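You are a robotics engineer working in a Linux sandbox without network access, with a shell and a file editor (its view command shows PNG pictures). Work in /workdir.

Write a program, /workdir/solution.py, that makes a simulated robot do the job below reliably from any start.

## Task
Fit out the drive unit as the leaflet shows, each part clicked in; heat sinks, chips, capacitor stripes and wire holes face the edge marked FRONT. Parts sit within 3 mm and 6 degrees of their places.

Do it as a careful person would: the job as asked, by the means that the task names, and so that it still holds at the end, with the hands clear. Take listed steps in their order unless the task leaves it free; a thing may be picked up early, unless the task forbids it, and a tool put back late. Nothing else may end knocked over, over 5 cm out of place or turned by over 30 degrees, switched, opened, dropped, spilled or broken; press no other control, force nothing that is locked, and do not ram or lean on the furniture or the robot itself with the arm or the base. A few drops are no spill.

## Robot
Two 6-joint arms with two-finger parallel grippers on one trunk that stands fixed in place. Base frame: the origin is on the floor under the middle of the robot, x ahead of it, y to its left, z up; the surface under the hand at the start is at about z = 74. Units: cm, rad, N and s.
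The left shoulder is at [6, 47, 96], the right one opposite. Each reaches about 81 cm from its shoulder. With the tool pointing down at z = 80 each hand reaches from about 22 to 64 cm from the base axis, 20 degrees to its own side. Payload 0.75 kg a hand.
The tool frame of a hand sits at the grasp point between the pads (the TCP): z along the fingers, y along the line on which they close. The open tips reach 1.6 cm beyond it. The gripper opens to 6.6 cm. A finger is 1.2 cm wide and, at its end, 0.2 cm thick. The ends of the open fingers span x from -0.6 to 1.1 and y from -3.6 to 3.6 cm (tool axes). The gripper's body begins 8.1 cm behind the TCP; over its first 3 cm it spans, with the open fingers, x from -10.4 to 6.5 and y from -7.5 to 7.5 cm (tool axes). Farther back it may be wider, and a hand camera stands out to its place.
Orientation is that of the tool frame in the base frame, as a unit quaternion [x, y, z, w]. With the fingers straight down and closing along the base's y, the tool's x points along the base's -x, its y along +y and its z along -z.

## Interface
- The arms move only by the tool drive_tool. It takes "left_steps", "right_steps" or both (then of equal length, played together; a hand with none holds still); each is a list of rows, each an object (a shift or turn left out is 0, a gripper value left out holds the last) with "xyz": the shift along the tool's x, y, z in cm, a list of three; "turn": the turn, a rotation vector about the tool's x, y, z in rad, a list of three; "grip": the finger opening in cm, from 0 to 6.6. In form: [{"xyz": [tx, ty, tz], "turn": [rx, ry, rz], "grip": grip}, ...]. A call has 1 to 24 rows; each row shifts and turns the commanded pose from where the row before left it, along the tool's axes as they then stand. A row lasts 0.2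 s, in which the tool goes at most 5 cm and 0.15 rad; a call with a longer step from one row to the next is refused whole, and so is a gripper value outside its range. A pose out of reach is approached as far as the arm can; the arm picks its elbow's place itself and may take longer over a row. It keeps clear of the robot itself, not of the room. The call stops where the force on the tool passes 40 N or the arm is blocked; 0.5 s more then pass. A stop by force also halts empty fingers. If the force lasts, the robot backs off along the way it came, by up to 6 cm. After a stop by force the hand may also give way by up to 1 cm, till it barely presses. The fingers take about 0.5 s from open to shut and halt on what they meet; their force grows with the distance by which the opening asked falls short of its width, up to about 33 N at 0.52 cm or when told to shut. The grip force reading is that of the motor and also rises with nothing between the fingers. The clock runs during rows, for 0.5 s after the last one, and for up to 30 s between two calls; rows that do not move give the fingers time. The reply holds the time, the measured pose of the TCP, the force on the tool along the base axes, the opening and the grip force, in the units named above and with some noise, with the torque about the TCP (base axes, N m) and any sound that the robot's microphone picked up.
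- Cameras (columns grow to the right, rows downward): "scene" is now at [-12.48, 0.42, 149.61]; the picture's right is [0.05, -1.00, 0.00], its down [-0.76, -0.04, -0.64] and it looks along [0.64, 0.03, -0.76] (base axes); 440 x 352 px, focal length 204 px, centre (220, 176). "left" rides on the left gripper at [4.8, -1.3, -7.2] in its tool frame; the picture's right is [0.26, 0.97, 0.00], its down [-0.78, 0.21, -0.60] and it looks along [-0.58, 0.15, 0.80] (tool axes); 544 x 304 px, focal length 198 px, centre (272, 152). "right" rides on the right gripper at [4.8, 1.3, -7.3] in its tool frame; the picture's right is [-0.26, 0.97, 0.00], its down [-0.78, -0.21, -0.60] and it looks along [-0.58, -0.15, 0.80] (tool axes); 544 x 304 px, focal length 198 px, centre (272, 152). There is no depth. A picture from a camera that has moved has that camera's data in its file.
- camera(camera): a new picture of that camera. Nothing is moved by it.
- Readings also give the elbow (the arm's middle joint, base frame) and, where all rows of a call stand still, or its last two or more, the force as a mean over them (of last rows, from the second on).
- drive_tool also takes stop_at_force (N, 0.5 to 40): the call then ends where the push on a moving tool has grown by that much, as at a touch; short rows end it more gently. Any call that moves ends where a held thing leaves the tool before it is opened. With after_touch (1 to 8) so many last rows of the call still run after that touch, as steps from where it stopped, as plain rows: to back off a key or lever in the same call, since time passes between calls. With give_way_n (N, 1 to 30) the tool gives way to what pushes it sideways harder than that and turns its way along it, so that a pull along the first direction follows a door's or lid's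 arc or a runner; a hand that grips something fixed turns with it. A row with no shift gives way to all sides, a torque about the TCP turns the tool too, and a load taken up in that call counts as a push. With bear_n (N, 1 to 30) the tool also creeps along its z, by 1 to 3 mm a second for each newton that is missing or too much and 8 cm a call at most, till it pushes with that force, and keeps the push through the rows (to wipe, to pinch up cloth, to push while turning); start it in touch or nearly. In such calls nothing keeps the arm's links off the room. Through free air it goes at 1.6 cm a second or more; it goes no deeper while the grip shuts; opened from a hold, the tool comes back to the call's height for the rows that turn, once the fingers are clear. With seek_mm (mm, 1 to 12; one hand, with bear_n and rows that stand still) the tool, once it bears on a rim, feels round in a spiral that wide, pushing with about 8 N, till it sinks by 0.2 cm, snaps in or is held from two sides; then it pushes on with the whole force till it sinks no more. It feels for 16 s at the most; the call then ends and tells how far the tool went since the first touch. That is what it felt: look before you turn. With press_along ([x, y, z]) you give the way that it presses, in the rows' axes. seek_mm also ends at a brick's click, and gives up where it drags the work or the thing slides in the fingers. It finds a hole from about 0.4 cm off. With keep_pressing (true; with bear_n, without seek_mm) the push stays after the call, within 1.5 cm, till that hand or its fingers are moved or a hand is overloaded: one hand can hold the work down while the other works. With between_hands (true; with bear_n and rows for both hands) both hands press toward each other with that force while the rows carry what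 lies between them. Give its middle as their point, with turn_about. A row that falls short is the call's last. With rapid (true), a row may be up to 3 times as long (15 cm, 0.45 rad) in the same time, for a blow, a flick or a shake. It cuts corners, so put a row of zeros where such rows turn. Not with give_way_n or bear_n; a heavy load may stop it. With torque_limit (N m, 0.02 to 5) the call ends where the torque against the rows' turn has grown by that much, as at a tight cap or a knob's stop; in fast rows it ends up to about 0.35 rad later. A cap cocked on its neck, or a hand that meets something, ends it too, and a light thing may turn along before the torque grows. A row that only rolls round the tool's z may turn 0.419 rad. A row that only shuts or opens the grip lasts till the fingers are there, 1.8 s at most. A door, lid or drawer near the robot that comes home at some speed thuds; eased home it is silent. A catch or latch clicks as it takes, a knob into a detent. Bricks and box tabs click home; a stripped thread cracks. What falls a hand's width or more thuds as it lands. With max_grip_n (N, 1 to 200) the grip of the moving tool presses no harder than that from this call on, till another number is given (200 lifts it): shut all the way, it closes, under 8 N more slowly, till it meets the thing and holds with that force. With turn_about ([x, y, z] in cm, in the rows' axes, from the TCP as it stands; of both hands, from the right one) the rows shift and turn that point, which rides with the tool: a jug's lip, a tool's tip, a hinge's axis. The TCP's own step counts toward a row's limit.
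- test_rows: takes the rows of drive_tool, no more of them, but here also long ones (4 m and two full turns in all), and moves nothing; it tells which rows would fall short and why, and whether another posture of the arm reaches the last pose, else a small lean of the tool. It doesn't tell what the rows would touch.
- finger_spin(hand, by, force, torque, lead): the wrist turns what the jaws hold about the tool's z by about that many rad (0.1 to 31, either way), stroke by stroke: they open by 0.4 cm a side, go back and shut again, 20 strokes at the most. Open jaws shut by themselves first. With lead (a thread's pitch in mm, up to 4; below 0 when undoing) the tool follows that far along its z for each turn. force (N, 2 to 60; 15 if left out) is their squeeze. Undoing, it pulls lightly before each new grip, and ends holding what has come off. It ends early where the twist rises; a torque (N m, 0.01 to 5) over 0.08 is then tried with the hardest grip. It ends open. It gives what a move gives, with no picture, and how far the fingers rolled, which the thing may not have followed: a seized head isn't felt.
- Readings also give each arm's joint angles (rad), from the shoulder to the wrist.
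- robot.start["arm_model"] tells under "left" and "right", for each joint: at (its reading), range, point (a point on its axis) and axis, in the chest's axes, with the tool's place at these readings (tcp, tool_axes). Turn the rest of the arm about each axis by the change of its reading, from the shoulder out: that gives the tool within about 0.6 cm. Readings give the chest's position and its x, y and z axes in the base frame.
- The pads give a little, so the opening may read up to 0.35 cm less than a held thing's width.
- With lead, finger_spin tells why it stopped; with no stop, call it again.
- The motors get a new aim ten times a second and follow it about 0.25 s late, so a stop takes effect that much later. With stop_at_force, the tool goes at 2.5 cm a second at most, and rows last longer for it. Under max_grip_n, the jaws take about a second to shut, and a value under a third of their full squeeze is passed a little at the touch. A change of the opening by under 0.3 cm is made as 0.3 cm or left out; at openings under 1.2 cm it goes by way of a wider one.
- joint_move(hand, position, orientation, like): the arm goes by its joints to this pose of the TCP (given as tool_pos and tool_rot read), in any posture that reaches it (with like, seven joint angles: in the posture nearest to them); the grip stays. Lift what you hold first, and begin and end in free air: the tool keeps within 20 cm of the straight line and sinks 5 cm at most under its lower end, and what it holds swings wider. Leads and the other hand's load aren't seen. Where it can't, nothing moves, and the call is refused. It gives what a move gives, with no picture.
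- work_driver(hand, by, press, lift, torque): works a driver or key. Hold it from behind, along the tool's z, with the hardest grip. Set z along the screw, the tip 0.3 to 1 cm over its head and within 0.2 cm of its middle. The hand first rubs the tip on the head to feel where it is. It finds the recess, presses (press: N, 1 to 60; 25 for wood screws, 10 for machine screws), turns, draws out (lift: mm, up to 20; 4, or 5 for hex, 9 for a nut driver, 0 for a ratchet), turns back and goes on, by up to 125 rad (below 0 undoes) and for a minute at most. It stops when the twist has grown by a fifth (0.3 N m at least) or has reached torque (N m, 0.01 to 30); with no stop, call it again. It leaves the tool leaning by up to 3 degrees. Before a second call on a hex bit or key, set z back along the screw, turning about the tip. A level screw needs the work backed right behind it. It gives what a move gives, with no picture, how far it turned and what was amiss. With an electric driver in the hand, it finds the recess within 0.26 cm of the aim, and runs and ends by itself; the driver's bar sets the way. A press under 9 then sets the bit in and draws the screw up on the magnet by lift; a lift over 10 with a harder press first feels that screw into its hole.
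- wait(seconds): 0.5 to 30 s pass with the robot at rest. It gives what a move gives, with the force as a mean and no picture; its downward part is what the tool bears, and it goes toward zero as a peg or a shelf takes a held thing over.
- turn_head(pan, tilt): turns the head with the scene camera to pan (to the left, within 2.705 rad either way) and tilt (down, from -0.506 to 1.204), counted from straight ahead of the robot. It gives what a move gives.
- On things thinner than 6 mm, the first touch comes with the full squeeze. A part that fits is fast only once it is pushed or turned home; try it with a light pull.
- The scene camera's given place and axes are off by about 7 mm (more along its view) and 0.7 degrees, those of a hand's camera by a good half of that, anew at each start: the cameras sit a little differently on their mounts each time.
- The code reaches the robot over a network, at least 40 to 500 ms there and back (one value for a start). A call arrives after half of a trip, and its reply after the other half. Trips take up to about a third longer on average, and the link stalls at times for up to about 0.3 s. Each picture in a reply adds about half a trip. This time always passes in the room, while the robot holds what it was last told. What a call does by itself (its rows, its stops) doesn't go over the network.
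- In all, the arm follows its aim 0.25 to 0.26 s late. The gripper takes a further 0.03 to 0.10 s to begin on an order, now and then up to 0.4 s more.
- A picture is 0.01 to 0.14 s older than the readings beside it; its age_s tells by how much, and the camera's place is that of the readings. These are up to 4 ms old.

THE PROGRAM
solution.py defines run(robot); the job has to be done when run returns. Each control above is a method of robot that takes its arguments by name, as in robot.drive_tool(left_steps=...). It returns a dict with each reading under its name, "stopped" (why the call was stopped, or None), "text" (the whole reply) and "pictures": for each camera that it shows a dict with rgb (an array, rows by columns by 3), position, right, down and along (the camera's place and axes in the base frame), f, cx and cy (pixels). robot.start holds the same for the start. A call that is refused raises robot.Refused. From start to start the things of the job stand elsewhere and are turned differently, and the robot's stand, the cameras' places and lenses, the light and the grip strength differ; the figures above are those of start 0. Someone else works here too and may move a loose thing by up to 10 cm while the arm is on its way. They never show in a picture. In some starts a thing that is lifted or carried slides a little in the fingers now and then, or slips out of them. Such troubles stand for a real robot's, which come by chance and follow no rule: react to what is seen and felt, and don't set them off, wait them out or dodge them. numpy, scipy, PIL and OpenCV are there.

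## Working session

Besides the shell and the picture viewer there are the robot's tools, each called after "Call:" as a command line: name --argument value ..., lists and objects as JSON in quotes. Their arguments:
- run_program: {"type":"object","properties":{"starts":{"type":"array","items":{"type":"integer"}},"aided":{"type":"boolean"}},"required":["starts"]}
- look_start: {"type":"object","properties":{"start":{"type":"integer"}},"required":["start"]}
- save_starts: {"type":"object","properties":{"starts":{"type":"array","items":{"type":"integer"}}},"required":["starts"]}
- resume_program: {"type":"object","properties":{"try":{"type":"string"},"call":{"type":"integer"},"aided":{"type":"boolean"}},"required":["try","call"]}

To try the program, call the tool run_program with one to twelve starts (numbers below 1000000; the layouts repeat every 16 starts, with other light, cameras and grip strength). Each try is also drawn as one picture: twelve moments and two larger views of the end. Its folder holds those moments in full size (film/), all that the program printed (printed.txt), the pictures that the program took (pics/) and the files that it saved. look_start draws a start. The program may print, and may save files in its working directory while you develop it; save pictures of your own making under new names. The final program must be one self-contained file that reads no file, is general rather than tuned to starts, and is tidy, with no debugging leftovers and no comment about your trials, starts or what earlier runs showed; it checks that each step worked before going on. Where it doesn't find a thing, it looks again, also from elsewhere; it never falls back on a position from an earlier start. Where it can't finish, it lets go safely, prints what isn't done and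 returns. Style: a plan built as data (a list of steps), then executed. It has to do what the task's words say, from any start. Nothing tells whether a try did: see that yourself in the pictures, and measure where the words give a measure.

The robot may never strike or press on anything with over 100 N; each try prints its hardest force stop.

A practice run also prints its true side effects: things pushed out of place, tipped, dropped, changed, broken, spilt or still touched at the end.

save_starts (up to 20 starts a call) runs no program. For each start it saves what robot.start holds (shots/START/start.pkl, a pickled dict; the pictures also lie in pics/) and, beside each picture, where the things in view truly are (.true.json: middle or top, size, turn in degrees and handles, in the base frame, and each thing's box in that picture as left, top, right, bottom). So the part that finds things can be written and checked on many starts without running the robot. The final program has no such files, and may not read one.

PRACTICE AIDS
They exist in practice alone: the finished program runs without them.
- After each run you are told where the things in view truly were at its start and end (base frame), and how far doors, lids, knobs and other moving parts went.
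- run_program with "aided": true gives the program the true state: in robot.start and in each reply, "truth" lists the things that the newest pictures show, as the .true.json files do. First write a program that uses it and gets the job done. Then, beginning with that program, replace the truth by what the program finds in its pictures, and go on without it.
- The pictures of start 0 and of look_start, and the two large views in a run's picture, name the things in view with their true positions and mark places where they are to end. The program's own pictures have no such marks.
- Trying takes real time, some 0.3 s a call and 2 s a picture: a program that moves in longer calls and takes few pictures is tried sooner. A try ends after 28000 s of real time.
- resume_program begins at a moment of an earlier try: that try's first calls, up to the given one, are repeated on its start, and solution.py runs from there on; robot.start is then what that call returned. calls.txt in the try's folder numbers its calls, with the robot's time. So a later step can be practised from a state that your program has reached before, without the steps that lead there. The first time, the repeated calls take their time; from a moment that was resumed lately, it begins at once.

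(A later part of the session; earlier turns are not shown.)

```bash
cd /workdir && cat src/e_scan.py src/e_room.py
```

```text
# ---------------------------------------------------------------- telling things by their colours

# How much darker and brighter than its paint a surface may look, as logarithms.
SHADES = dict(mat=(-0.42, 0.3), steel=(-0.7, 0.3), white=(-0.55, 0.3), fin=(-1.2, 0.5), sleeve=(-0.6, 0.12),
              hole=(-1, 0.5), tan=(-1.0, 0.2), copper=(-0.9, 0.25), black=(-0.8, 0.25), navy=(-0.7, 0.35))
FACES = [np.eye(3), rot_x(np.pi), rot_x(np.pi / 2), rot_y(np.pi / 2), rot_x(-np.pi / 2), rot_y(-np.pi / 2)]
Blob = namedtuple('Blob', 'place pixel names whole')


def tones_of(rgb):
    return np.log(np.asarray(rgb, 'f') + 12) @ np.array([[1, -0.5, 1 / 3], [-1, -0.5, 1 / 3], [0, 1, 1 / 3]], 'f')


def misfit(tones, paint, glare=0):
    """How unlike a paint, with this much of a lamp mirrored in it, each pixel is, from 0 to 5."""
    u, v, light = tones_of(np.hypot(PAINT[paint], glare * np.array(PAINT['white'])))
    vivid, (darkest, brightest) = np.hypot(u, v), SHADES.get(paint, (-0.7, 0.2))
    axes = np.array([[u, v, 0], [-v, u, 0], [0, 0, vivid]]) / vivid / [[0.05 + 0.2 * vivid], [0.035 + 0.07 * vivid], [0.1]]
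    off = np.abs(cv2.transform(tones, np.c_[axes, -axes @ (u, v, light + (darkest + brightest) / 2)]))
    off[..., 2] = (off[..., 2] - 5 * (brightest - darkest)).clip(0)
    return np.minimum(cv2.transform(off * off, np.full((1, 3), 0.5)), 5)


def opened(mask, size):
    return cv2.morphologyEx(mask.astype(np.uint8), cv2.MORPH_OPEN, np.ones((size, size), np.uint8))


def islands(mask, least=1):
    """The pixel places of each connected area, the largest first."""
    _, labels, stats, _ = cv2.connectedComponentsWithStats(mask.astype(np.uint8))
    order = 1 + np.argsort(-stats[1:, cv2.CC_STAT_AREA])
    return [np.argwhere(labels == i)[:, ::-1] + 0.5 for i in order if stats[i, cv2.CC_STAT_AREA] >= least]


def hull_of(pixels, like):
    return cv2.fillConvexPoly(np.zeros(like.shape, np.uint8), cv2.convexHull(pixels.astype(np.int32)), 1)


def rests_of(kind):
    """The ways a part can lie."""
    if kind.sort == 'capacitor':
        return FACES[:2] + [FACES[2] @ rot_z(roll) for roll in np.arange(6) * np.pi / 3]
    if kind.paint == 'navy':
        return FACES[::2]
    return FACES[:{1: 6, 2: 4, 4: 3}[kind.turns]]


class Scan:
    """A view read against what is known of the room."""

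    def __init__(self, view, room):
        self.view, self.room = view, room
        rgb = blur(view.rgb.astype('f'), 0.5)
        red, green, blue = (few := rgb[::3, ::3].reshape(-1, 3)).T
        bluish = few[(blue > 1.15 * red) & (blue < 2 * red) & (green > 1.08 * red) & (blue > green) & (blue > 70)]
        tones = tones_of(rgb * np.float32(PAINT['mat'] / np.median(np.vstack([bluish, [PAINT['mat']] * 300]), 0)))
        self.misfits = {paint: misfit(tones, paint) for paint in PAINT}
        for paint, glare in itertools.product(('blue', 'red', 'yellow', 'orange', 'green', 'steel'), (0.4, 0.62)):
            self.misfits[paint] = np.minimum(self.misfits[paint], misfit(tones, paint, glare) + 0.7)
        self.misfits['fin'] = np.min([self.misfits[mirrored] for mirrored in ('fin', 'steel', 'sleeve', 'mat')], 0)
        patches = islands(opened(self.misfits['mat'] < 1, 5), 300)
        self.mat = hull_of(np.vstack(patches + [np.zeros((0 if patches else 1, 2))]), view.free)
        self.known = self.near = self.ground = None

    def expect(self):
        """Works out how unlike the known things and the mat each pixel is."""
        view, shape = self.view, self.room.shape()
        faces, self.near = view.draw(carry(inverse(view.pose), shape.quads))
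        paints = np.r_[0, np.array([list(PAINT).index(p) for p in shape.paints])[shape.patch]][faces]
        self.ground = np.full(faces.shape, 5, 'f')
        for i in np.flatnonzero(np.bincount(paints.ravel())):
            np.minimum(self.ground, self.misfits[list(PAINT)[i]], self.ground, where=grow(np.uint8(paints == i), 2) > 0)
        self.known = self.mat | (paints > 0)
        for box in self.room.leaflet + [STAND]:
            outline = Shape()
            outline.box(0, 0, 2 * box.half[:2], -box.half[2], box.half[2], 'white')
            self.known &= view.draw(carry(inverse(view.pose) @ box.pose, outline.quads))[1] <= self.near
        self.ground[self.known == 0] = 1.5

    def blobs(self, afar=False):
        """The spots that nothing known accounts for."""
        view = self.view
        self.expect()
        usable = self.known * (view.free > 0)
        likest = np.min([self.misfits[paint] for paint in {kind.paint for kind in KINDS.values()} | {'black', 'steel'}], 0)
        odd = (self.ground > (3.5 if afar else likest + 2)) * usable
        edge = grow(np.pad(np.uint8(view.free[1:-1, 1:-1] == 0), 1, constant_values=1), 3)
        unknown = grow(1 - self.known, 3)
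        odd = opened(odd, 2) if afar else opened(cv2.morphologyEx(odd, cv2.MORPH_CLOSE, np.ones((3, 3))), 3)
        blobs = []
        for pixels in islands(odd, 6):
            pixel = pixels.mean(0)
            place = view.places(pixel, TABLE + 1.5)
            place = view.places(pixel, self.room.heights(place[None])[0] + 1.5)
            u, v = pixels.T.astype(int)
            each = (carry(inverse(view.pose), place)[2] / view.f) ** 2
            areas = {name: (self.misfits[kind.paint][v, u] < 2).sum() * each for name, kind in KINDS.items()}
            names = [name for name in KINDS if areas[name] > max(0.25 * max(areas.values()), 0.2)]
            if len(u) * each > 1.2:
                whole = not edge[v, u].any() and unknown[v, u].mean() < 0.2
                blobs.append(Blob(place, pixel, names or ['capacitor'], whole))
        return blobs

    def hides(self, part, near):
        """Where a known thing is well in front of a part that has these inverse depths."""
        return self.near > near * (1 + self.near * (0.3 if part.kind.sort == 'card' and part.pose[2, 2] > 0.9 else 1.2))

    def shown(self, part):
        """Row, column and paint of the pixels at which a part is in sight."""
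        view, shape, pose = self.view, part.shape, inverse(self.view.pose) @ part.pose
        faces, near = view.draw(carry(pose, shape.quads))
        v, u = np.nonzero(faces * ~self.hides(part, near) * view.free)
        return v, u, np.array(shape.paints)[shape.patch[faces[v, u] - 1]]

    def lacks(self, part):
        """Whether a part ought to be in plain sight and is not."""
        v, u, paints = self.shown(part)
        there = grow(opened(self.misfits[part.kind.paint] < 3, 2), 2)[v, u][paints == part.kind.paint]
        whole = len(there) > 250 and min(u.min(), v.min(), self.view.width - u.max(), self.view.height - v.max()) > 5
        return whole and there.mean() < 0.2

    def guesses(self, name, pixel):
        """Rough poses of a part near a pixel, each after its score and the name."""
        view, kind = self.view, KINDS[name]
        shape, camera = kind.shape, inverse(view.pose)
        around = circle(0, 0, 1.2, 0, 6) + view.places(pixel, TABLE + 2)
        levels = set(self.room.heights(around).round(1))
        levels |= {TABLE + 0.4} if TABLE + 1.3 in levels else set()
        size = view.f * norm(shape.high - shape.low) / max(carry(camera, around[0])[2], 6)
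        scale = max(1, round(size / 26))
        reach, half = 8, int(0.7 * size / scale) + 1
        paints = sorted(set(shape.paints))
        maps = np.dstack([shrink(cv2.getRectSubPix((self.ground - self.misfits[paint]) * view.free,
                                                   (2 * scale * (half + reach),) * 2, tuple(pixel - 0.5)), scale) for paint in paints])
        windows = np.lib.stride_tricks.sliding_window_view(maps, (2 * half, 2 * half, len(paints)))
        inks = np.vstack([np.zeros(len(paints)), np.array(shape.paints)[shape.patch, None] == paints]).astype('f')
        centre = (np.array([view.cx, view.cy]) - pixel) / scale + half
        lies = [(rot_z(yaw * DEG) @ rest, floor - ((shape.quads - shape.middle) @ rest[2]).min())
                for floor in levels for rest in rests_of(kind)
                for yaw in range(0, 360 // kind.turns if abs(rest[2, 2]) > 0.5 else 360, 15)]
        stamps = []
        for rot, height in lies:
            quads = carry(camera @ pose_of(view.places(pixel, height), rot), shape.quads - shape.middle)
            stamps.append(inks[draw(quads, view.f / scale, *centre, 2 * half, 2 * half)[0]].ravel())
        found = []
        for (rot, height), scores in zip(lies, np.array(stamps) @ windows.reshape(-1, len(stamps[0])).T):
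            place = view.places(pixel + scale * (np.array(divmod(scores.argmax(), 2 * reach + 1))[::-1] - reach), height)
            score = scores.max() * scale ** 2 * (1.1 if rot[2, 2] > 0.9 else 1)
            found.append((score, name, pose_of(place - rot @ shape.middle, rot)))
        return found

    def refine(self, part, odds=1.0, reach=0):
        """A part fitted to this view and scored."""
        view, pose = self.view, inverse(self.view.pose) @ part.pose
        near = grow(view.draw(carry(pose, part.shape.quads))[1], 3)
        clear = view.without((near > 0) & self.hides(part, near))
        start = slide(clear, part.shape, pose, 2, reach)[1] if reach else pose
        fit = Fit(clear, part.shape, start, (2, 2, 1, 1, 1), part.info, pose)
        part = Part(part.name, view.pose @ fit.pose, part.info + fit.info)
        v, u, paints = self.shown(part)
        gain = self.ground[v, u].sum() - sum(self.misfits[paint][v, u] @ (paints == paint) for paint in set(paints))
        part.match, part.gain = fit.match, gain / (len(u) + 30)
        if fit.match > 0.55 and gain > 0.9 * (len(u) + 30):
            part.score = odds * (gain + 4 * fit.evidence()) * (1.04 if part.pose[2, 2] > 0.9 else 1)
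        return part

    def follow(self, part, odds=1.0):
        """A part that is known from another view, fitted to this one."""
        info = np.linalg.inv(np.linalg.inv(part.info) + np.diag(np.repeat((0.35, 0.8 * DEG), 3) ** 2))
        return self.refine(Part(part.name, part.pose, info), odds, 14)

    def recognise(self, names, pixel, earlier=None):
        """The part that lies at a pixel, with the rivals that are nearly as likely; or None."""
        rough = sorted((guess for name in names for guess in self.guesses(name, pixel)), key=lambda guess: -guess[0])
        chosen = []
        for score, name, pose in rough:
            if len(chosen) == 10 or score <= 0.75 * rough[0][0]:
                break
            part = self.room.lying(name, pose)
            if not any(part.like(other, 0.4) for other in chosen):
                chosen.append(part)
        found = [self.refine(part, 0.9) for part in chosen]
        found += [self.follow(rival, rival.score / earlier.score) for rival in earlier.rivals] if earlier else []
        found.sort(key=lambda part: -part.score)
        if not found or found[0].score <= 0:
            return None
        for part in found:
            if part.score > 0.82 * found[0].score and not any(part.like(other, 0.15) for other in found[0].rivals):
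                found[0].rivals.append(part)
        found[0].looks = earlier.looks + 1 if earlier else 1
        return found[0]

    def slab(self, shape, paints, height, turns, last=None):
        """The pose of a large, flat thing, sought by its paints and round where it was last seen; or None."""
        view = self.view
        mask = np.uint8(np.min([self.misfits[paint] for paint in paints], 0) < 2.5) * self.mat * (view.free > 0)
        rough = [] if last is None else [(last @ pose_of(rot=rot_z(0.24 * i)), 30) for i in range(-2, 3)]
        for pixels in islands(opened(cv2.morphologyEx(mask, cv2.MORPH_CLOSE, np.ones((7, 7))), 11), 400)[:2]:
            middle, _, angle = cv2.minAreaRect(view.places(pixels, TABLE + height)[:, :2].astype('f'))
            rough += [(pose_of((*middle, TABLE), rot_z((angle + 90 * quarter) * DEG)), 6) for quarter in range(4 // turns)]
        fits, prior = [], belief(np.eye(3), (3, 3, 0.1), (0.005, 0.005, 0.2))
        for pose, reach in rough:
            pose = inverse(view.pose) @ pose
            fits.append(Fit(view, shape, slide(view, shape, pose, 1, reach, (-0.08, 0, 0.08))[1], (1,) * 4, prior, pose))
        fit = max(fits, key=Fit.evidence, default=None)
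        return level(view.pose @ fit.pose) if fit and fit.match > 0.5 else None

    def leaflet(self):
        """A box round the leaflet, which leans back from the mat, in a list that may be empty."""
        view = self.view
        for pixels in islands(opened(self.misfits['white'] < 1.5, 2) > grow(1 - self.mat, 4), 200)[:1]:
            lowest = [(u, pixels[pixels[:, 0] == u, 1].max() + 0.5) for u in np.unique(pixels[:, 0])]
            places = view.places(lowest, TABLE)[:, :2]
            along, through = cv2.fitLine(places.astype('f'), cv2.DIST_L1, 0, 0.01, 0.01).reshape(2, 2)
            edge = places[np.abs((places - through) @ (along[1], -along[0])) < 2]
            foot = pose_of((*(edge[0] + edge[-1]) / 2, TABLE), rot_z(-np.arctan(along[0] / along[1])))
            start = slide(view, LEAFLET, inverse(view.pose) @ foot, 1, 4)[1]
            prior = belief(np.eye(3), (2, 2, 0.05), (0.01, 0.02, 0.1))
            fit = Fit(view, LEAFLET, start, (1,) * 4, prior, inverse(view.pose) @ foot)
            foot = level(view.pose @ fit.pose) if fit.match > 0.3 else foot
            return [box_of(foot @ pose_of(rot=rot_y(0.46)), (-0.3, -21.5, 0), (20, 21.5, 30))]
        return []


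# ---------------------------------------------------------------- keeping clear

Box = namedtuple('Box', 'pose half')


def box_of(pose, low, high):
    low, high = np.asarray(low, float), np.asarray(high, float)
    return Box(pose @ pose_of((low + high) / 2), (high - low) / 2)


def boxes_of(kind, pose):
    low, high = kind.shape.low, kind.shape.high
    if kind.sort == 'card':
        return [box_of(pose, (low[0], -high[1], 0), high), box_of(pose, low + (0.6, 0, 1.9), high - (0.6, 0, 0.2))]
    return [box_of(pose, low, high)]


BENCH = box_of(np.eye(4), (-50, -150, 0), (150, 150, TABLE))
STAND = box_of(np.eye(4), (-40, -70, 60), (16.8, 70, 84))
# The stand with the margin that the robot keeps from it, its posts, and the limits of the bench to both sides.
FIXTURES = [box_of(np.eye(4), (-40, -70, 0), (18.1, 70, 84.5))]
FIXTURES += [box_of(pose_of((x, y, 0)), (-6, -6, 80), (6, 6, top)) for x, y, top in ((6, 47, 100), (6, -47, 100), (-12, 0, 155))]
FIXTURES += [box_of(pose_of((0, y, 0)), (-50, -20, 0), (150, 20, 200)) for y in (-83, 83)]
CLUTTER = box_of(np.eye(4), (-50, -150, 0), (150, 150, TABLE + 4))


def distances(box, points):
    """How far points lie outside a box; inside, below 0."""
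    beyond = np.abs((points - box.pose[:3, 3]) @ box.pose[:3, :3]) - box.half
    return norm(np.maximum(beyond, 0), axis=-1) + np.minimum(beyond.max(-1), 0)


def clearance(boxes, balls, far=3.0):
    """The least gap, up to far, between the boxes and each set of balls (x, y, z, radius)."""
    flat = balls.reshape(-1, 4)
    gaps = np.full(len(flat), far)
    low, high = (np.ascontiguousarray((flat[:, :3] + sign * (flat[:, 3:] + far)).T) for sign in (-1, 1))
    for box in boxes:
        middle, extent = box.pose[:3, 3:], (np.abs(box.pose[:3, :3]) @ box.half)[:, None]
        near = np.flatnonzero(((low < middle + extent) & (high > middle - extent)).all(0))
        gaps[near] = np.minimum(gaps[near], distances(box, flat[near, :3]) - flat[near, 3])
    return gaps.reshape(balls.shape[:-1]).min(-1, initial=far)


def gap_between(balls, others):
    """The least gap between each set of balls and one other set."""
    return (cdist(balls.reshape(-1, 4)[:, :3], others[:, :3]) - others[:, 3] - balls.reshape(-1, 4)[:, 3:]).reshape(
        balls.shape[:-2] + (-1,)).min(-1)


def placed(poses, balls):
    middles = balls[..., :3] @ np.swapaxes(poses[..., :3, :3], -1, -2) + poses[..., None, :3, 3]
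    return np.concatenate([middles, np.broadcast_to(balls[..., 3:], middles.shape[:-1] + (1,))], -1)


@lru_cache(None)
def shut_hand(side):
    """Balls that cover the gripper, with a margin round its body but none at the fingertips, and how they open."""
    balls = [(x, 0, z, 3.9, 0) for x in (-8.3, -4.5) for z in (-11.2, -13.5)]
    balls += [(0, y, -10.4, 3.4, 0) for y in (-5.6, -2.8, 0, 2.8, 5.6)]
    balls += [(5.2, -1.4 * side, -8.6, 2.1, 0), (3.5, -0.8 * side, -11.5, 2.8, 0), (0, 0, -14, 4.2, 0), (0, 0, -17, 4.2, 0)]
    loops = finger_loops(0, 1)
    for loop in [loops[0] + (loops[1] - loops[0]) * t for t in (0, 0.25, 0.5, 0.75, 1, 1.3)] + loops[2:10:2]:
        points = np.vstack([loop, (loop[0] + loop[1]) / 2, (loop[2] + loop[3]) / 2])
        balls += [(x, y * finger, z, 0.05 * (1.6 - z), finger / 2) for x, y, z in points for finger in (1, -1)]
    return np.array(balls)[:, :4], np.array(balls)[:, 4:] * (0, 1, 0, 0)


BODY, TIPS = np.s_[:13], np.s_[13:85]


def hand_balls(side, gaps, which=np.s_[:]):
    balls, opening = shut_hand(side)
    return balls[which] + np.asarray(gaps)[..., None, None] * opening[which]


def part_balls(shape):
    grid = np.array(list(itertools.product(*np.linspace(shape.low, shape.high, 3).T)))
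    return np.c_[grid, np.zeros(len(grid))]


def link_balls(arm, joints):
    elbow, wrist, _ = arm.links(joints)
    middles = [arm.shoulder + (elbow - arm.shoulder) * t for t in (0.6, 0.8)]
    middles = np.stack(middles + [elbow + (wrist - elbow) * t for t in np.linspace(0, 1, 7)], -2)
    return np.concatenate([middles, np.full(middles.shape[:-1] + (1,), 5.5)], -1)


def arm_balls(arm, joints, gap):
    """Balls that cover an arm, its gripper and what it holds."""
    balls = hand_balls(arm.side, gap)
    if arm.part:
        balls = np.vstack([balls, placed(arm.hold, part_balls(arm.part.shape))])
    return np.concatenate([placed(pose_of(arm.errors[6:9]) @ arm.links(joints)[2], balls), link_balls(arm, joints)], -2)


class Part:
    """A loose part with its pose and the information on that pose."""

    def __init__(self, name, pose, info):
        self.name, self.pose, self.info = name, pose, info
        self.kind, self.shape = KINDS[name], KINDS[name].shape
        self.score, self.rivals, self.looks, self.sunk, self.hopeless = 0.0, [], 0, 0.0, False

    @property
    def middle(self):
        return carry(self.pose, self.shape.middle)

    def turned(self, angle):
        return pose_of(self.middle, rot_z(angle)) @ pose_of(-self.middle) @ self.pose

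    def like(self, other, angle, height=0.35):
        return (self.name == other.name and abs(self.middle[2] - other.middle[2]) < height
                and min(apart(pose, other.pose)[1] for pose in self.pose @ twins_of(self.kind)) < angle)


class Room:
    """What is known about the things on the bench."""

    def __init__(self):
        self.board = self.tray = None
        self.leaflet, self.parts, self.filled = [], [], ()

    def supports(self, without=None):
        """Boxes for what a part can lie on."""
        boxes = [BENCH]
        if self.tray is not None:
            boxes += [box_of(self.tray, (-x, -10.8, 0), (x, 10.8, z)) for x, z in ((10.6, 1.3), (11.9, 0.4))]
        if self.board is not None:
            boxes.append(box_of(self.board, (-13.9, -9.65, 0), (13.9, 9.65, PCB)))
            for step in PLAN:
                kind, seat = KINDS[step.part], self.board @ seat_of(step)
                x, y = np.array(kind.socket.outer) / 2
                boxes.append(box_of(seat, (-x, -y, -0.2), (x, y, kind.socket.top - FLOOR)))
                if step in self.filled and step is not without:
                    boxes += boxes_of(kind, seat)
        return boxes

    def boxes(self, without=None):
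        loose = [box for part in self.parts if part is not without for box in boxes_of(part.kind, part.pose)]
        return FIXTURES + self.leaflet + self.supports(without) + loose

    def heights(self, places):
        """The height of the support at each place."""
        tops = np.full(len(places), TABLE)
        for box in self.supports():
            over = (np.abs((places - box.pose[:3, 3]) @ box.pose[:3, :2]) < box.half[:2]).all(1)
            tops = np.maximum(tops, over * (box.pose[2, 3] + box.half[2]))
        return tops

    def lying(self, name, pose):
        """A part at a rough pose; it may lean where its support is uneven."""
        kind = KINDS[name]
        middle = kind.shape.middle
        uneven = np.ptp(self.heights(carry(pose, middle + 1.1 * (part_balls(kind.shape)[:, :3] - middle)))) > 0.1
        lean = 0.2 if uneven or kind.sort == 'card' else 0.008
        info = belief(pose[:3, :3], (0.6, 0.6, 0.4 if uneven else 0.2), (lean, lean, 0.2))
        if kind.sort == 'card' and pose[2, 2] > 0.9:
            info = belief(np.eye(3), (0.6, 0.6, 0.2), (0.02, 0.005, 0.2))
        about = adjoint(pose_of(-middle))
        return Part(name, pose, about.T @ info @ about)

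    def add(self, part):
        """Lists a part as resting on its support, and keeps how much lower it was seen."""
        corners = carry(part.pose, part.shape.quads.reshape(-1, 3))
        sunk = (np.minimum(self.heights(corners), self.heights(0.6 * corners + 0.4 * part.middle)) - corners[:, 2]).max()
        if part.kind.sort == 'card' and part.pose[2, 2] > 0.9:
            sunk = TABLE + SLOT_FLOOR - part.pose[2, 3]
        part.sunk = sunk if abs(sunk) < 1.2 else 0.0
        for rival in part.rivals:
            rival.pose = shifted(rival.pose, part.sunk * Z)
        self.parts.append(part)

    def off_board(self, places):
        """How far places lie beside the board."""
        return distances(box_of(self.board, (-14, -10, -50), (14, 10, 50)), places)

    def shape(self):
        shape = Shape()
        shape.cap(oblong(50, 0, (200, 300), TABLE), 'mat')
        shape.band(*(carry(self.board, oblong(0, 0, size, z)) for size, z in (((28.5, 20), 0), ((27.7, 19.2), 1))), 'fin')
        shape.join(board_shape(self.filled), self.board)
        if self.tray is not None:
            shape.join(TRAY, self.tray)
        for part in self.parts:
            shape.join(part.shape, part.pose)
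        return shape.done()
```

```bash
cd /workdir && cat src/h_plan.py src/b_things.py
```

```text
# ---------------------------------------------------------------- choosing grips and routes

# Tool poses in a part's frame, the widths that the fingers meet and what speaks against each grip.
Grips = namedtuple('Grips', 'poses widths costs')
SET_DOWN, HAND_OVER = 2.5, 3.0


def some(grips, which):
    return Grips(*(field[which] for field in grips))


def alone(grip):
    return Grips(*(np.array([field]) for field in grip))


def pinches_of(kind):
    """Where a part can be pinched: the line on which the fingers close, the point, the width and a cost."""
    (x, y, z), middle = kind.shape.high - kind.shape.low, kind.shape.middle
    if kind.sort == 'card':
        return [(Y, (0, middle[1], 3.9), y, 0), (X, (0, 0, 4.0), x, 2.5), (X, (0, 0, 2.8), x, 2.7), (Z, (0, 0, z / 2), z, 3)] + [
            (Y, (side * 1.6, middle[1], height), y, cost) for side in (-1, 1) for height, cost in ((3.9, 0.8), (2.8, 1.9))]
    if kind.sort == 'relay':
        return [(X, (0, 0, 2.5), x, 0), (Y, (0, 0, 2.5), y, 0.1), (X, (0, 0, 1.4), x, 0.5), (Y, (0, 0, 1.4), y, 0.5)]
    if kind.sort == 'capacitor':
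        return [(rot_z(a * DEG) @ X, (0, 0, 2.6), x, 0) for a in range(0, 180, 30)] + [(X, (0, 0, 1.1), x, 1), (Z, middle, z, 1)]
    if kind.sort == 'choke':
        return [(rot_z(a * DEG) @ X, (0, 0, 1.75), 2.7, 0.5 * (a % 90 > 0)) for a in range(0, 180, 45)] + [(Z, middle, z, 2)]
    if kind.sort == 'fuse':
        return [(Y, (0, 0, 2.45), y, 0), (X, (0, 0, 2.25), x, 0.3), (Z, (0.8, 0, z / 2), z, 3)]
    return [(Y, (0, 0, 1.8), y, 0), (X, (0, 0, 1.8), x, 0.1), (Z, middle, z, 1)]


@lru_cache(None)
def grips_of(name):
    kind, grips = KINDS[name], []
    for line, point, width, cost in pinches_of(kind):
        for angle, flip in itertools.product(np.arange(0, 360, 7.5) * DEG, (1, -1)):
            along = rot_of(line * angle) @ (X if line[2] else -Z)
            rot = np.c_[np.cross(flip * line, along), flip * line, along]
            for depth in (0.5, 0.2, -0.05) if kind.sort == 'fuse' else (0.5, -0.05) if cost > 2 else (0.5,):
                grips.append((pose_of(point + depth * along - rot @ TIP, rot), width, cost + 4.5 * (0.5 - depth) ** 2))
    return Grips(*map(np.array, zip(*grips)))


def backed_off(poses, by=BACK_OFF):
    """Tool poses drawn back halfway between along the fingers and straight up."""
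    way = Z - poses[..., :3, 2]
    return poses_of(poses[..., :3, 3] + by * way / (norm(way, axis=-1, keepdims=True) + 1e-9), poses[..., :3, :3])


def opening(widths, spare):
    return np.minimum(widths + spare, OPEN)


def squeeze(room, least, enough, most):
    """A cost that grows up to most as the room shrinks from enough to least, and is endless below that."""
    return np.where(room < least, np.inf, most * ((enough - room) / (enough - least)).clip(0) ** 2)


def inverses(poses):
    rots = np.swapaxes(poses[..., :3, :3], -1, -2)
    return poses_of(-(rots @ poses[..., :3, 3:])[..., 0], rots)


def finger_gaps(poses, widths, others):
    """How far fingers at these poses and widths stay from those of a hand at the origin, as both open and shut."""
    gaps = []
    for spare in (0, 1.2):
        x, y, z, _ = placed(poses, hand_balls(1, widths + spare, TIPS)).T
        back, out = 1.6 - z, np.abs(y) - others / 2
        sides = [-back, x - 0.735 - 0.22 * back, -0.215 - 0.333 * back - x, out - 0.75 - 0.403 * back, -out]
        gaps.append(np.max(sides, 0).min(0, initial=np.inf))
    return np.minimum(*gaps)


def sharing_costs(side, givers, takers):
    """What speaks against two hands holding a part at once, for each pair of grips."""
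    costs = np.full((len(givers.poses), len(takers.poses)), np.inf, 'f')
    bodies = placed(takers.poses, hand_balls(-side, 0, BODY))
    for row, pose, width in zip(costs, givers.poses, givers.widths):
        room = gap_between(bodies, placed(pose, hand_balls(side, 0, BODY)))
        able = np.flatnonzero((room > 1) & (takers.poses[:, :3, 2] @ pose[:3, 2] < 0.45))
        relative, widths = inverse(pose) @ takers.poses[able], takers.widths[able]
        tips = np.minimum(finger_gaps(relative, widths, width), finger_gaps(inverses(relative), width, widths))
        row[able] = squeeze(room[able], 1, 4, 1) + squeeze(tips, 0.3, 0.9, 3)
    return costs


class Planner:
    """Finds the cheapest way for a part into its socket: directly, by setting it down or by handing it over."""

    def __init__(self, body, step, whim=0.0):
        self.body, self.room, self.kind = body, body.room, KINDS[step.part]
        grips = grips_of(step.part)
        self.grips = grips._replace(costs=grips.costs + whim * body.chance.random(len(grips.costs)))
        self.seats = self.room.board @ seat_of(step) @ twins_of(self.kind)
        self.boxes, self.tables, self.trim = self.room.boxes(), {}, 0.0

    @cached_property
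    def rests(self):
        """Poses in which the part can be set down on a free spot."""
        grid = np.array([(x, y, TABLE + 1, 0) for x in range(29, 56, 2) for y in range(-40, 41, 2)])
        grid = grid[clearance([box for box in self.boxes if box is not BENCH], grid[:, None], 5) > 4.2, :3]
        spots = np.unique(cdist([(32, 0), (46, 0), (32, 14), (32, -14), (36, 30)], grid[:, :2]).argmin(1))
        shape, sort = self.kind.shape, self.kind.sort
        faces = [FACES[2], FACES[4]] if sort in ('card', 'fuse') else FACES[:1] if sort == 'capacitor' else [FACES[0], FACES[2], FACES[3]]
        rots = [rot_z(yaw * DEG) @ face for face in faces for yaw in range(0, 360, 30)]
        return np.array([pose_of((*spot[:2], TABLE - ((shape.quads - shape.middle) @ rot[2]).min()) - rot @ shape.middle, rot)
                         for spot in grid[spots] for rot in rots])

    def stances(self, arm, grips, places, boxes, lean, which=np.s_[:], trim=0.0):
        """What speaks against each grip (columns) on the part in each place (rows); trim cuts the gripper's margin."""
        poses = (places[:, None] @ grips.poses).reshape(-1, 4, 4)
        costs = np.full(len(poses), np.inf)
        able = np.flatnonzero(poses[:, 2, 2] < -0.2)
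        able = able[slack(arm.joints_for(poses[able])) > 0]
        poses, widths = poses[able], grips.widths[able % len(grips.widths)]
        way = np.array([poses, backed_off(poses, 2), backed_off(poses), pose_of(LIFT * Z) @ poses])
        joints = arm.joints_for(way)
        hands = placed(way, hand_balls(arm.side, opening(widths, 0.7), which))
        hands[:, :, BODY, 3] -= trim
        low = hands[0, :, :, 2] - hands[0, :, :, 3] - TABLE
        things = [box for box in boxes if box is not BENCH]
        costs[able] = (lean * np.arccos(-poses[:, 2, 2].clip(-1)) ** 2 + 0.4 * poses[:, 2, :3] @ arm.mount[:3, 2] + 0.4
                       + squeeze(slack(joints).min(0), -0.03, 0.2, 1) + squeeze(-np.ptp(joints, axis=0).max(-1), -1, -0.4, 1)
                       + squeeze(low.min(1), 0.05, 0.3, 0.5) + squeeze(low[:, BODY].min(1), 0, 2, 0.7)
                       + squeeze(clearance(things, hands, 0.7).min(0), -0.35, 0.7, 5)
                       + squeeze(clearance(boxes, link_balls(arm, joints[0]), 1.5), 0, 1.5, 1))
        return costs.reshape(len(places), -1)

    def options(self, arm, grips, changes):
        """Per grip the costs of finishing by way of each seat, each rest and each grip of the other hand."""
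        sights = (grips.poses @ arm.mount)[:, :3, 3] - self.kind.shape.middle
        foot_hidden = squeeze(norm(sights[:, :2], axis=1) / norm(sights, axis=1), 0, 0.45, 2)
        tables = [(self.stances(arm, grips, self.seats, self.boxes, 2.5) + foot_hidden).T]
        if changes:
            again = np.min([(self.resting(hand, self.grips) + self.finishing(hand, changes - 1)).min(1) for hand in self.body.arms], 0)
            tables.append(SET_DOWN + self.resting(arm, grips).T + again + 10 * (self.kind.sort == 'card'))
            later = self.finishing(self.body.other(arm), changes - 1)
            best = np.argsort(later)[:min(np.isfinite(later).sum(), 160)]
            tables.append(np.full((len(grips.poses), len(later)), np.inf))
            tables[2][:, best] = HAND_OVER + later[best] + sharing_costs(-arm.side, some(self.grips, best), grips).T
        return [table + grips.costs[:, None] for table in tables]

    def resting(self, arm, grips):
        if grips is not self.grips or arm not in self.tables:
            costs = self.stances(arm, grips, self.rests, self.boxes, 1.0, np.s_[:17])
            return self.tables.setdefault(arm, costs) if grips is self.grips else costs
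        return self.tables[arm]

    def finishing(self, arm, changes):
        if (arm, changes) not in self.tables:
            self.tables[arm, changes] = np.hstack(self.options(arm, self.grips, changes)).min(1)
        return self.tables[arm, changes]

    def picking(self, part, arm, poses, grips):
        return self.stances(arm, grips, poses, self.room.boxes(part), 1.0, trim=self.trim)

    def pick_cost(self, part, arm, pose, grip):
        return self.picking(part, arm, pose[None], alone(grip))[0, 0]

    def best_pick(self, parts, skews=(0,)):
        """The part to take, the arm, by how much the shutting fingers have to turn the part, and the grip."""
        picks = []
        for part, arm in itertools.product(parts, self.body.arms):
            costs = self.picking(part, arm, np.array([part.turned(skew) for skew in skews]), self.grips)
            picks += [(part, arm, skew, row + 2 * (skew != 0) + 10 * abs(skew)) for skew, row in zip(skews, costs)]
        if len(skews) == 1 and min(costs.min() for *_, costs in picks) > 3.5:
            return self.best_pick(parts, np.arange(-36, 37, 9) * DEG)
        for changes, enough in enumerate((4, 9, 14, np.inf)):
            totals = np.array([costs + self.finishing(arm, changes) for _, arm, _, costs in picks])
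            if totals.min() < enough:
                break
        if np.isinf(totals.min()):
            if self.trim > 1:
                for part in parts:
                    part.hopeless = True
                raise Setback(f'no grip leads from the {parts[0].name} to its socket')
            self.trim += 0.7
            return self.best_pick(parts, skews)
        which, grip = np.unravel_index(totals.argmin(), totals.shape)
        LOG(' plan', changes, totals.min(), 'pick', picks[which][3][grip], 'skew', picks[which][2] / DEG, picks[which][1].name, gname(self.grips, grip))  #D
        return *picks[which][:3], some(self.grips, grip)

    def best_move(self, arm, regrip):
        """What to do with the part in a hand: 'seat' or 'rest' with its pose there, or 'pass' with that and a grip."""
        grip = Grips(inverse(arm.hold), arm.gap + 0.1, 0)
        for changes, enough in enumerate((3.5, 8.5, 13.5, np.inf)):
            costs = np.hstack(self.options(arm, alone(grip), changes))[0]
            costs[:len(self.seats)] += 12 * regrip
            for i in np.argsort(costs)[:12]:
                if costs[i] >= enough:
                    break
                LOG(' move', changes, costs[i], i)  #D
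                if i < len(self.seats):
                    return 'seat', inverse(self.room.board) @ self.seats[i]
                i -= len(self.seats)
                if i < len(self.rests):
                    return 'rest', self.rests[i]
                taken = some(self.grips, i - len(self.rests))
                pose = self.meeting(arm, grip, taken)
                if pose is not None:
                    return 'pass', pose, taken
        return 'rest', self.any_rest(arm)

    def any_rest(self, arm):
        """A pose in which the held part touches the mat at a free spot, with the fingers pointing down."""
        spot = min(self.rests[:, :3, 3], key=lambda spot: abs(norm(spot[:2] - arm.shoulder[:2]) - 42))
        pose = pose_of(spot, DOWN @ arm.hold[:3, :3])
        return shifted(pose, (TABLE - carry(pose, self.kind.shape.quads)[..., 2].min()) * Z)

    def meeting(self, giver, given, taken):
        """A pose of the part in which both hands reach their grips, or None."""
        chance, taker, count = self.body.chance, self.body.other(giver), 9000
        poses = poses_of(chance.uniform((26, -24, 81), (50, 24, 96), (count, 3)), Rotation.from_quat(chance.normal(size=(count, 4))).as_matrix())
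        for spread in (1, 0.4, 0):
            costs = np.zeros(len(poses))
            for arm, grip, back in ((giver, given, 0), (taker, taken, 0), (giver, given, BACK_OFF), (taker, taken, BACK_OFF)):
                hands = poses @ grip.poses @ pose_of(-back * Z)
                joints = arm.joints_for(hands)
                able = slack(joints) > 0.05
                poses, hands, joints = poses[able], hands[able], joints[able]
                balls = np.concatenate([placed(hands, hand_balls(arm.side, 3, np.s_[:17])), link_balls(arm, joints)], 1)
                costs = (costs[able] + squeeze(slack(joints), 0, 0.4, 1) + 0.03 * (joints[:, [3, 5]] ** 2).sum(1)
                         + squeeze(clearance(self.boxes + [CLUTTER], balls, 4), 2, 4, 0.5))
            middles = poses[:, :3, :3] @ self.kind.shape.middle + poses[:, :3, 3]
            costs += (0.05 * (middles[:, 2] - TABLE) + 0.06 * (30 - middles[:, 0]).clip(0)
                      + 0.2 * (4 - self.room.off_board(middles)).clip(0, 6)
                      + squeeze(clearance(self.boxes + [CLUTTER], placed(poses, part_balls(self.kind.shape))), 2, 3, 0.5))
            if not np.isfinite(costs).any():
                return None
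            best = poses[np.argsort(costs)[:10]]
            nudges = chance.normal(0, spread, (80, 1, 6)) * (np.arange(80) > 0)[:, None, None]
            poses = (best @ poses_of(3 * nudges[..., :3], Rotation.from_rotvec(0.2 * nudges[:, 0, 3:]).as_matrix()[:, None])).reshape(-1, 4, 4)
        LOG(' meeting', costs.min(), best[0][:3, 3])  #D
        return best[0]


def front_face(x, y, width, bottom, top):
    return np.array([[-.5, 0, bottom], [.5, 0, bottom], [.5, 0, top], [-.5, 0, top]]) * (width, 0, 1) + (x, y, 0)


def card_shape(length, paint):
    shape = Shape()
    shape.box(0, 0, (length, 0.24), 1.0, 5.2, paint)
    shape.box(0, 0, (length - 1.4, 0.24), 0, 1.0, paint)
    if paint == 'tan':
        shape.box(0, -0.245, (4.2, 0.25), 1.9, 5.0, 'fin', 'white')
        for x in np.linspace(-2.03, 2.03, 9):
            shape.box(x, -0.745, (0.16, 0.75), 1.9, 5.0, 'fin', 'white')
    else:
        shape.box(-1.25, -0.26, (2.05, 0.28), 2.25, 4.3, 'black')
        shape.box(1.5, -0.26, (1.9, 0.28), 3.3, 4.3, 'black')
    return shape.done(0.012)


def relay_shape():
    shape = Shape()
    shape.box(0, 0, (1.8, 2.8), 0.6, 3.6, 'orange')
    for x, y in itertools.product((-0.46, 0.46), (-0.92, 0.92)):
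        shape.box(x, y, (0.5, 0.1), 0, 0.6, 'steel')
    return shape.done()


def capacitor_shape():
    shape = Shape()
    loops = [np.roll(circle(0, 0, radius, z, 16), 5, 0) for radius, z in ((1.23, 0), (1.23, 3.86), (1.12, 3.98), (0.98, 3.98))]
    for lower, upper, paint, share in zip(loops, loops[1:], ('sleeve', 'black', 'black'), (2, 4, 16)):
        shape.band(lower, upper, paint, share)
    shape.paints[0] = 'steel'
    shape.cap(loops[-1], 'steel')
    shape.cap(loops[0][::-1], 'black')
    shape.box(0, -0.84, (0.95, 0.7), 3.9, 4.0, 'steel', 'white')
    return shape.done()


def choke_shape():
    shape = Shape()
    shape.box(0, 0, (2.8, 2.8), 0, 0.88, 'black')
    loops = [circle(0, 0, radius, z) for radius, z in ((1.25, 0.88), (1.25, 2.09), (0.52, 2.14))]
    shape.band(*loops[:2], 'copper', 2, 0.7)
    shape.band(*loops[1:], 'copper', 4)
    shape.cap(loops[2], 'hole')
    wire = np.array([[(x, -0.07, z), (x, 0.07, z)] for x, z in ((1.31, 0.88), (1.31, 2.15), (0.52, 2.2))])
    for lower, upper, dim in zip(wire, wire[1:], (0.4, 0.7)):
        for angles in np.split(0.046 + np.arange(24) * np.pi / 12, 8):
            shape.add([np.vstack([lower, upper[::-1]]) @ rot_z(-angle) for angle in angles], 'copper', dim)
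    return shape.done()


def fuse_shape(paint):
    shape = Shape()
    shape.box(0, 0, (2.9, 0.86), 1.2, 3.3, paint)
    for x in (-0.83, 0.83):
        shape.box(x, 0, (0.85, 0.2), 0, 1.2, 'steel')
    for x in (-0.26, 0.26):
        shape.band(oblong(x, 0, (0.42, 0.62), 3.31), oblong(x, 0, (0.18, 0.42), 3.31), 'hole' if paint == 'yellow' else 'white', 4)
    return shape.done(0.02)


def block_shape(ways):
    shape = Shape()
    shape.box(0, 0, (0.76 * ways + 0.2, 1.8), 0, 2.58, 'green')
    for x in (np.arange(ways) - (ways - 1) / 2) * 0.76:
        shape.cap(circle(x, 0.26, 0.23, 2.6, 8), 'steel')
        shape.add([front_face(x, -0.91, 0.46, 1.3, 2.05)], 'hole')
    return shape.done()


def tray_shape():
    shape = Shape()
    shape.box(0, 0, (21.2, 21.6), 0, 1.3, 'black')
    for side in (-1, 1):
        shape.box(11.25 * side, 0, (1.3, 21.6), 0, 0.4, 'black')
        for y in (-10.2, 10.2):
            shape.cap(circle(11.2 * side, y, 0.35, 0.55, 8), 'steel')
    return shape.done()


def leaflet_shape():
    shape = Shape()
    shape.add([[(0, 21, 0), (0, -21, 0), (13.2, -21, 26.5), (13.2, 21, 26.5)]], 'white')
    return shape.done()


def finger_loops(gap, side):
    """Sections through a finger in the tool's frame, from its tip back."""
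    z = np.array([1.6, -1.0, -2.4, -3.2, -4.0, -4.6, -5.2, -5.7, -6.2, -6.8, -9.0])
    near = [0.735, 1.305, 1.604, 1.778, 1.918, 2.617, 2.746, 2.507, 1.951, 2.091, 1.082]
    far = -0.215 - 0.333 * (1.6 - z)
    inner, outer = -0.014 + 0.089 * (1.6 - z), np.minimum(0.134 + 0.403 * (1.6 - z), 2.465)
    return [oblong((a + b) / 2, side * (gap + c + d) / 2, (a - b, d - c), h)
            for a, b, c, d, h in zip(near, far, inner, outer, z)]


def hand_shape(gap, sections=11, part=None, hold=None):
    """The fingers, from their tips back to a section, with what they hold."""
    shape = Shape()
    for side in (1, -1):
        loops = finger_loops(gap, side)[:sections]
        for upper, lower in zip(loops, loops[1:]):
            shape.band(lower, upper, 'black')
        shape.cap(loops[0], 'black')
    if part:
        shape.join(part.shape, hold)
    return shape.done()


# ---------------------------------------------------------------- the job

TABLE, PCB, FLOOR, SLOT_FLOOR = 74.0, 2.4, 2.6, 0.4
TIP, PADS = np.array([0.26, 0, 1.6]), np.array([0.26, 0, 1.1])
TRAY, LEAFLET = tray_shape(), leaflet_shape()
SLOTS = [('power card', -7, 8.6), ('power card', 0, 8.6), ('power card', 7, 8.6), ('control card', 3, 3.1)]
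Socket = namedtuple('Socket', 'outer inner top paint contacts')
Kind = namedtuple('Kind', 'sort shape paint turns socket')
Step = namedtuple('Step', 'part x y')

KINDS = {
    'power card': Kind('card', card_shape(5.4, 'tan'), 'tan', 1, Socket((4.95, 1.2), (4.32, 0.54), 3.5, 'black', 0)),
    'control card': Kind('card', card_shape(6.2, 'navy'), 'navy', 1, Socket((5.78, 1.2), (5.1, 0.54), 3.5, 'white', 0)),
    'relay': Kind('relay', relay_shape(), 'orange', 2, Socket((2.33, 3.32), (2.0, 3.0), 3.9, 'black', 0.45)),
    'capacitor': Kind('capacitor', capacitor_shape(), 'sleeve', 1, Socket((3.04, 3.04), (2.62, 2.62), 3.35, 'black', 0.62)),
    'choke': Kind('choke', choke_shape(), 'copper', 4, Socket((3.4, 3.4), (2.94, 2.94), 3.2, 'white', 0.7))}
for colour in ('blue', 'red', 'yellow'):
    KINDS[f'{colour} fuse'] = Kind('fuse', fuse_shape(colour), colour, 2, Socket((3.34, 1.14), (2.74, 0.52), 3.8, 'black', 0))
for count in (2, 3, 4, 5):
    KINDS[f'{count}-way terminal block'] = Kind('block', block_shape(count), 'green', 1, Socket(
        (0.76 * count + 0.74, 2.34), (0.76 * count + 0.4, 2.0), 3.4, 'leaf', 0.19 * count + 0.05))

# The leaflet's steps. Places are in the board's frame: x to the right seen from FRONT, y to the back.
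PLAN = [
    Step('power card', -10.0, 7.2), Step('power card', -3.4, 7.2), Step('power card', 3.2, 7.2),
    Step('control card', 10.1, 7.2),
    Step('relay', -11.0, 2.2), Step('relay', -6.2, 2.2), Step('relay', -1.4, 2.2),
    Step('capacitor', 4.5, 2.4), Step('capacitor', 10.3, 2.4),
    Step('choke', 4.5, -2.4), Step('choke', 10.3, -2.4),
    Step('blue fuse', -11.0, -2.5), Step('red fuse', -6.2, -2.5), Step('yellow fuse', -1.4, -2.5),
    Step('3-way terminal block', -10.8, -7.2), Step('5-way terminal block', -4.0, -7.2),
    Step('2-way terminal block', 2.5, -7.2), Step('4-way terminal block', 9.0, -7.2)]


def twins_of(kind):
    """The turns after which a part is the same as before."""
    return np.array([pose_of(rot=rot_z(2 * np.pi * i / kind.turns)) for i in range(kind.turns)])


def seat_of(step):
    return pose_of((step.x, step.y, FLOOR))


@lru_cache(None)
def board_shape(filled=()):
    """The drive unit with the parts of these steps in it."""
    shape = Shape()
    loops = [oblong(0, 0, size, z) for size, z in (
        ((27.7, 19.2), 1.0), ((27.7, 19.2), PCB - 0.2), ((27.56, 19.08), PCB - 0.2), ((27.56, 19.08), PCB))]
    for lower, upper, paint in zip(loops, loops[1:], ('fin', 'steel', 'leaf')):
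        shape.band(lower, upper, paint)
    shape.cap(loops[-1], 'pcb')
    for x, y in itertools.product((-13.2, 0, 13.2), (-9.0, 9.0)):
        shape.band(circle(x, y, 0.29, PCB + 0.03, 8), circle(x, y, 0.1, PCB + 0.03, 8), 'steel', 8)
    for step in PLAN:
        kind, (_, x, y) = KINDS[step.part], step
        outer, inner, top, paint, contacts = kind.socket
        if kind.sort == 'capacitor':
            shape.well(circle(x, y, outer[0] / 2, PCB), circle(x, y, inner[0] / 2, FLOOR - 0.04), top, paint, 4)
            shape.box(x, y - 1.69, (0.96, 0.79), PCB, 3.44, 'white')
        else:
            shape.well(oblong(x, y, outer, PCB), oblong(x, y, inner, FLOOR - 0.04), top, paint)
        if contacts:
            shape.add([oblong(x + side * contacts, y, (0.33, 0.83), FLOOR - 0.02) for side in (-1, 1)], 'gold')
        if step in filled:
            shape.join(kind.shape, seat_of(step))
    return shape.done()
```

```bash
cd /workdir && cat tmp/lg.sh tmp/sb.sh tmp/dev.py; sh tmp/sb.sh 019
```

```text
# usage: lg.sh run from to [exclude regex]
awk -v a=$2 -v b=$3 '$1>=a && $1<=b' /workdir/runs/$1/log.txt | grep -vE "${4:-settle|gone \[\]}" | sed -E 's/ +/ /g; s/\[ /[/g; s/array//g; s/np.float[0-9]+//g' | cut -c1-220
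for r in runs/$1_*; do echo == $r; grep -E "SETBACK|END|HIGHER|<<" $r/log.txt | grep -v -E "snap|<< \['stopped" | sed 's/SETBACK //' | cut -c1-110 | uniq -f2 -c | awk '{$3="";print}' | tr '\n' ';'; echo; done
import pickle,time,os
np.set_printoptions(precision=2,suppress=True,linewidth=200)
class Rec:
    def __init__(s,robot):
        s.r=robot;s.start=robot.start;s.Refused=robot.Refused;s.f=open('rec.pkl','wb');s.n=0;s.last=robot.start;s.seen=list(robot.start.get('truth',[]))
        pickle.dump(('start',{},robot.start),s.f);s.t=0
    def __getattr__(s,name):
        def call(**k):
            r=getattr(s.r,name)(**k);s.n+=1;pickle.dump((name,k,r),s.f);s.f.flush()
            if 'time' in r:s.last=r;s.t=r['time']
            if 'truth' in r:s.truth=r['truth']
            x=[l for l in r.get('text','').split('\n') if l and not l.startswith(('time','left_','right_','chest','head','left joints','right joints','stops so'))]
            if x and name!='camera':LOG('   <<',x)
            return r
        return call
LOGF=None
def LOG(*a):
    global LOGF
    if LOGF is None:LOGF=open('log.txt','w')
    print('%d %.0f'%(REC.n,REC.t),*[round(float(x),2) if isinstance(x,(float,np.floating)) else x for x in a],file=LOGF,flush=True)
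def dstep(a,b):
    s=step_between(a,b);s[3:]/=DEG;return s
def overlay(view,shape,pose,S=2,im=None,col=(255,0,255)):
    if im is None: im=cv2.resize((255*(view.rgb/255.)**.75).astype('uint8'),None,fx=S,fy=S,interpolation=cv2.INTER_CUBIC)
    ids=np.r_[0,shape.patch+1][draw(carry(pose,shape.quads),view.f*S,view.cx*S,view.cy*S,view.width*S,view.height*S)[0]]
    e=(ids!=np.roll(ids,1,0))|(ids!=np.roll(ids,1,1)); im[e]=im[e]*.5+np.array(col)*.5
    return im
def SAVE(name,im):
    os.makedirs('dbg',exist_ok=True);cv2.imwrite(f'dbg/{REC.n:04d}_{name}.jpg',im[...,::-1],[1,88])
def tname(n):
    for a,b in(('two',2),('three',3),('four',4),('five',5)):n=n.replace(a,str(b))
    return n
def gname(G,i=...):
    P=G.poses[i];return 'close%s along%s tip%s'%(P[:3,1].round(1)+0,P[:3,2].round(2)+0,carry(P,TIP).round(1)+0)
def print(*a,**k):
    import builtins
    if not a or not isinstance(a[0],Setback):builtins.print(*a,**k)
def record(robot):
    global REC,TRIES
    TRIES=10
    REC=Rec(robot);return REC
def truly(step,arm):
    if 'truth' not in REC.start:return ''
    REC.camera(camera=arm.name)
    T=getattr(REC,'truth',[]);b=[t for t in T if t['name']=='drive unit']
    if not b:return ''
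    S=inverse(pose_of((*b[0]['centre'][:2],74),rot_z(b[0]['yaw']*DEG))@seat_of(step))
    return [('true',carry(S,t['centre'])-t['size'][2]/2*Z,(t['yaw']-b[0]['yaw']+45)%90-45,t['tilt']) for t in T if tname(t['name'])==step.part and norm(carry(S,t['centre'])[:2])<2]
def freeze(o):
    if isinstance(o,Part):return ('Part',{k:freeze(v) for k,v in o.__dict__.items() if k not in('kind','shape','rivals')},[None if r is o else (r.name,r.pose,r.info,r.score) for r in o.rivals])
    if isinstance(o,(Box,Step)):return (type(o).__name__,tuple(o))
    if isinstance(o,(list,tuple)):return ('list' if isinstance(o,list) else 'tuple',[freeze(x) for x in o])
    return ('raw',o)
SNAPF=None
def SNAP(eyes):
    global SNAPF
    if SNAPF is None:SNAPF=open('snap.pkl','wb')
    b=eyes.body
    pickle.dump((REC.n,[{k:freeze(v) for k,v in o.__dict__.items() if k not in('body','robot','room','arms')} for o in (eyes,b,b.room,*b.arms)]),SNAPF);SNAPF.flush()
== runs/019_start32
1 101  the power card may have slid;1 875  END [] cpu 68.33;
== runs/019_start34
2 286  the relay did not click in;1 352  HIGHER 1.81;1 385  the relay did not click in;1 527  the capacitor did not click in;1 883  the 2-way terminal block may have slid;1 945  END [] cpu 72.14;
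== runs/019_start35
1 77  the power card did not click in;2 261  the relay may have slid;1 626  the choke may have slid;1 952  END [] cpu 84.15;
== runs/019_start37
2 66  the power card may have slid;1 177  HIGHER 1.67;1 796  END [] cpu 75.6;
== runs/019_start38
1 798  END [] cpu 65.67;
== runs/019_start40
1 197  the control card may have slid;1 244  the control card did not click in;1 280  HIGHER 2.07;2 316  the control card did not click in;1 407  the control card may have slid;2 772  the fingers missed the blue fuse;1 879  the fingers missed the yellow fuse;1 1088  END [] cpu 91.39;
== runs/019_start41
1 757  END [] cpu 56.28;
== runs/019_start42
1 592  the yellow fuse did not click in;1 633  the 3-way terminal block may have slid;2 862  no 4-way terminal block is in sight;1 1008  the 4-way terminal block is not where it was;6 1150  no 4-way terminal block is in sight;1 1778  no grip leads from the 4-way terminal block to its socket;1 1779  END ['4-way terminal block'] cpu 228.14;
== runs/019_start44
1 169  the power card did not click in;1 223  the control card may have slid;8 249  the control card did not click in;1 835  the blue fuse did not click in;1 1086  END [] cpu 107.71;
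== runs/019_start45
1 702  the 2-way terminal block may have slid;1 788  END [] cpu 58.66;
== runs/019_start46
1 772  the 2-way terminal block may have slid;1 812  the 4-way terminal block may have slid;1 836  END [] cpu 67.97;
== runs/019_start47
1 325  the capacitor did not click in;1 455  stopped in row 5 (left hand): the held thing left the tool; the commanded pose is now the measured one;9 461  no grip leads from the blue fuse to its socket;1 1418  END ['blue fuse'] cpu 185.45;
```

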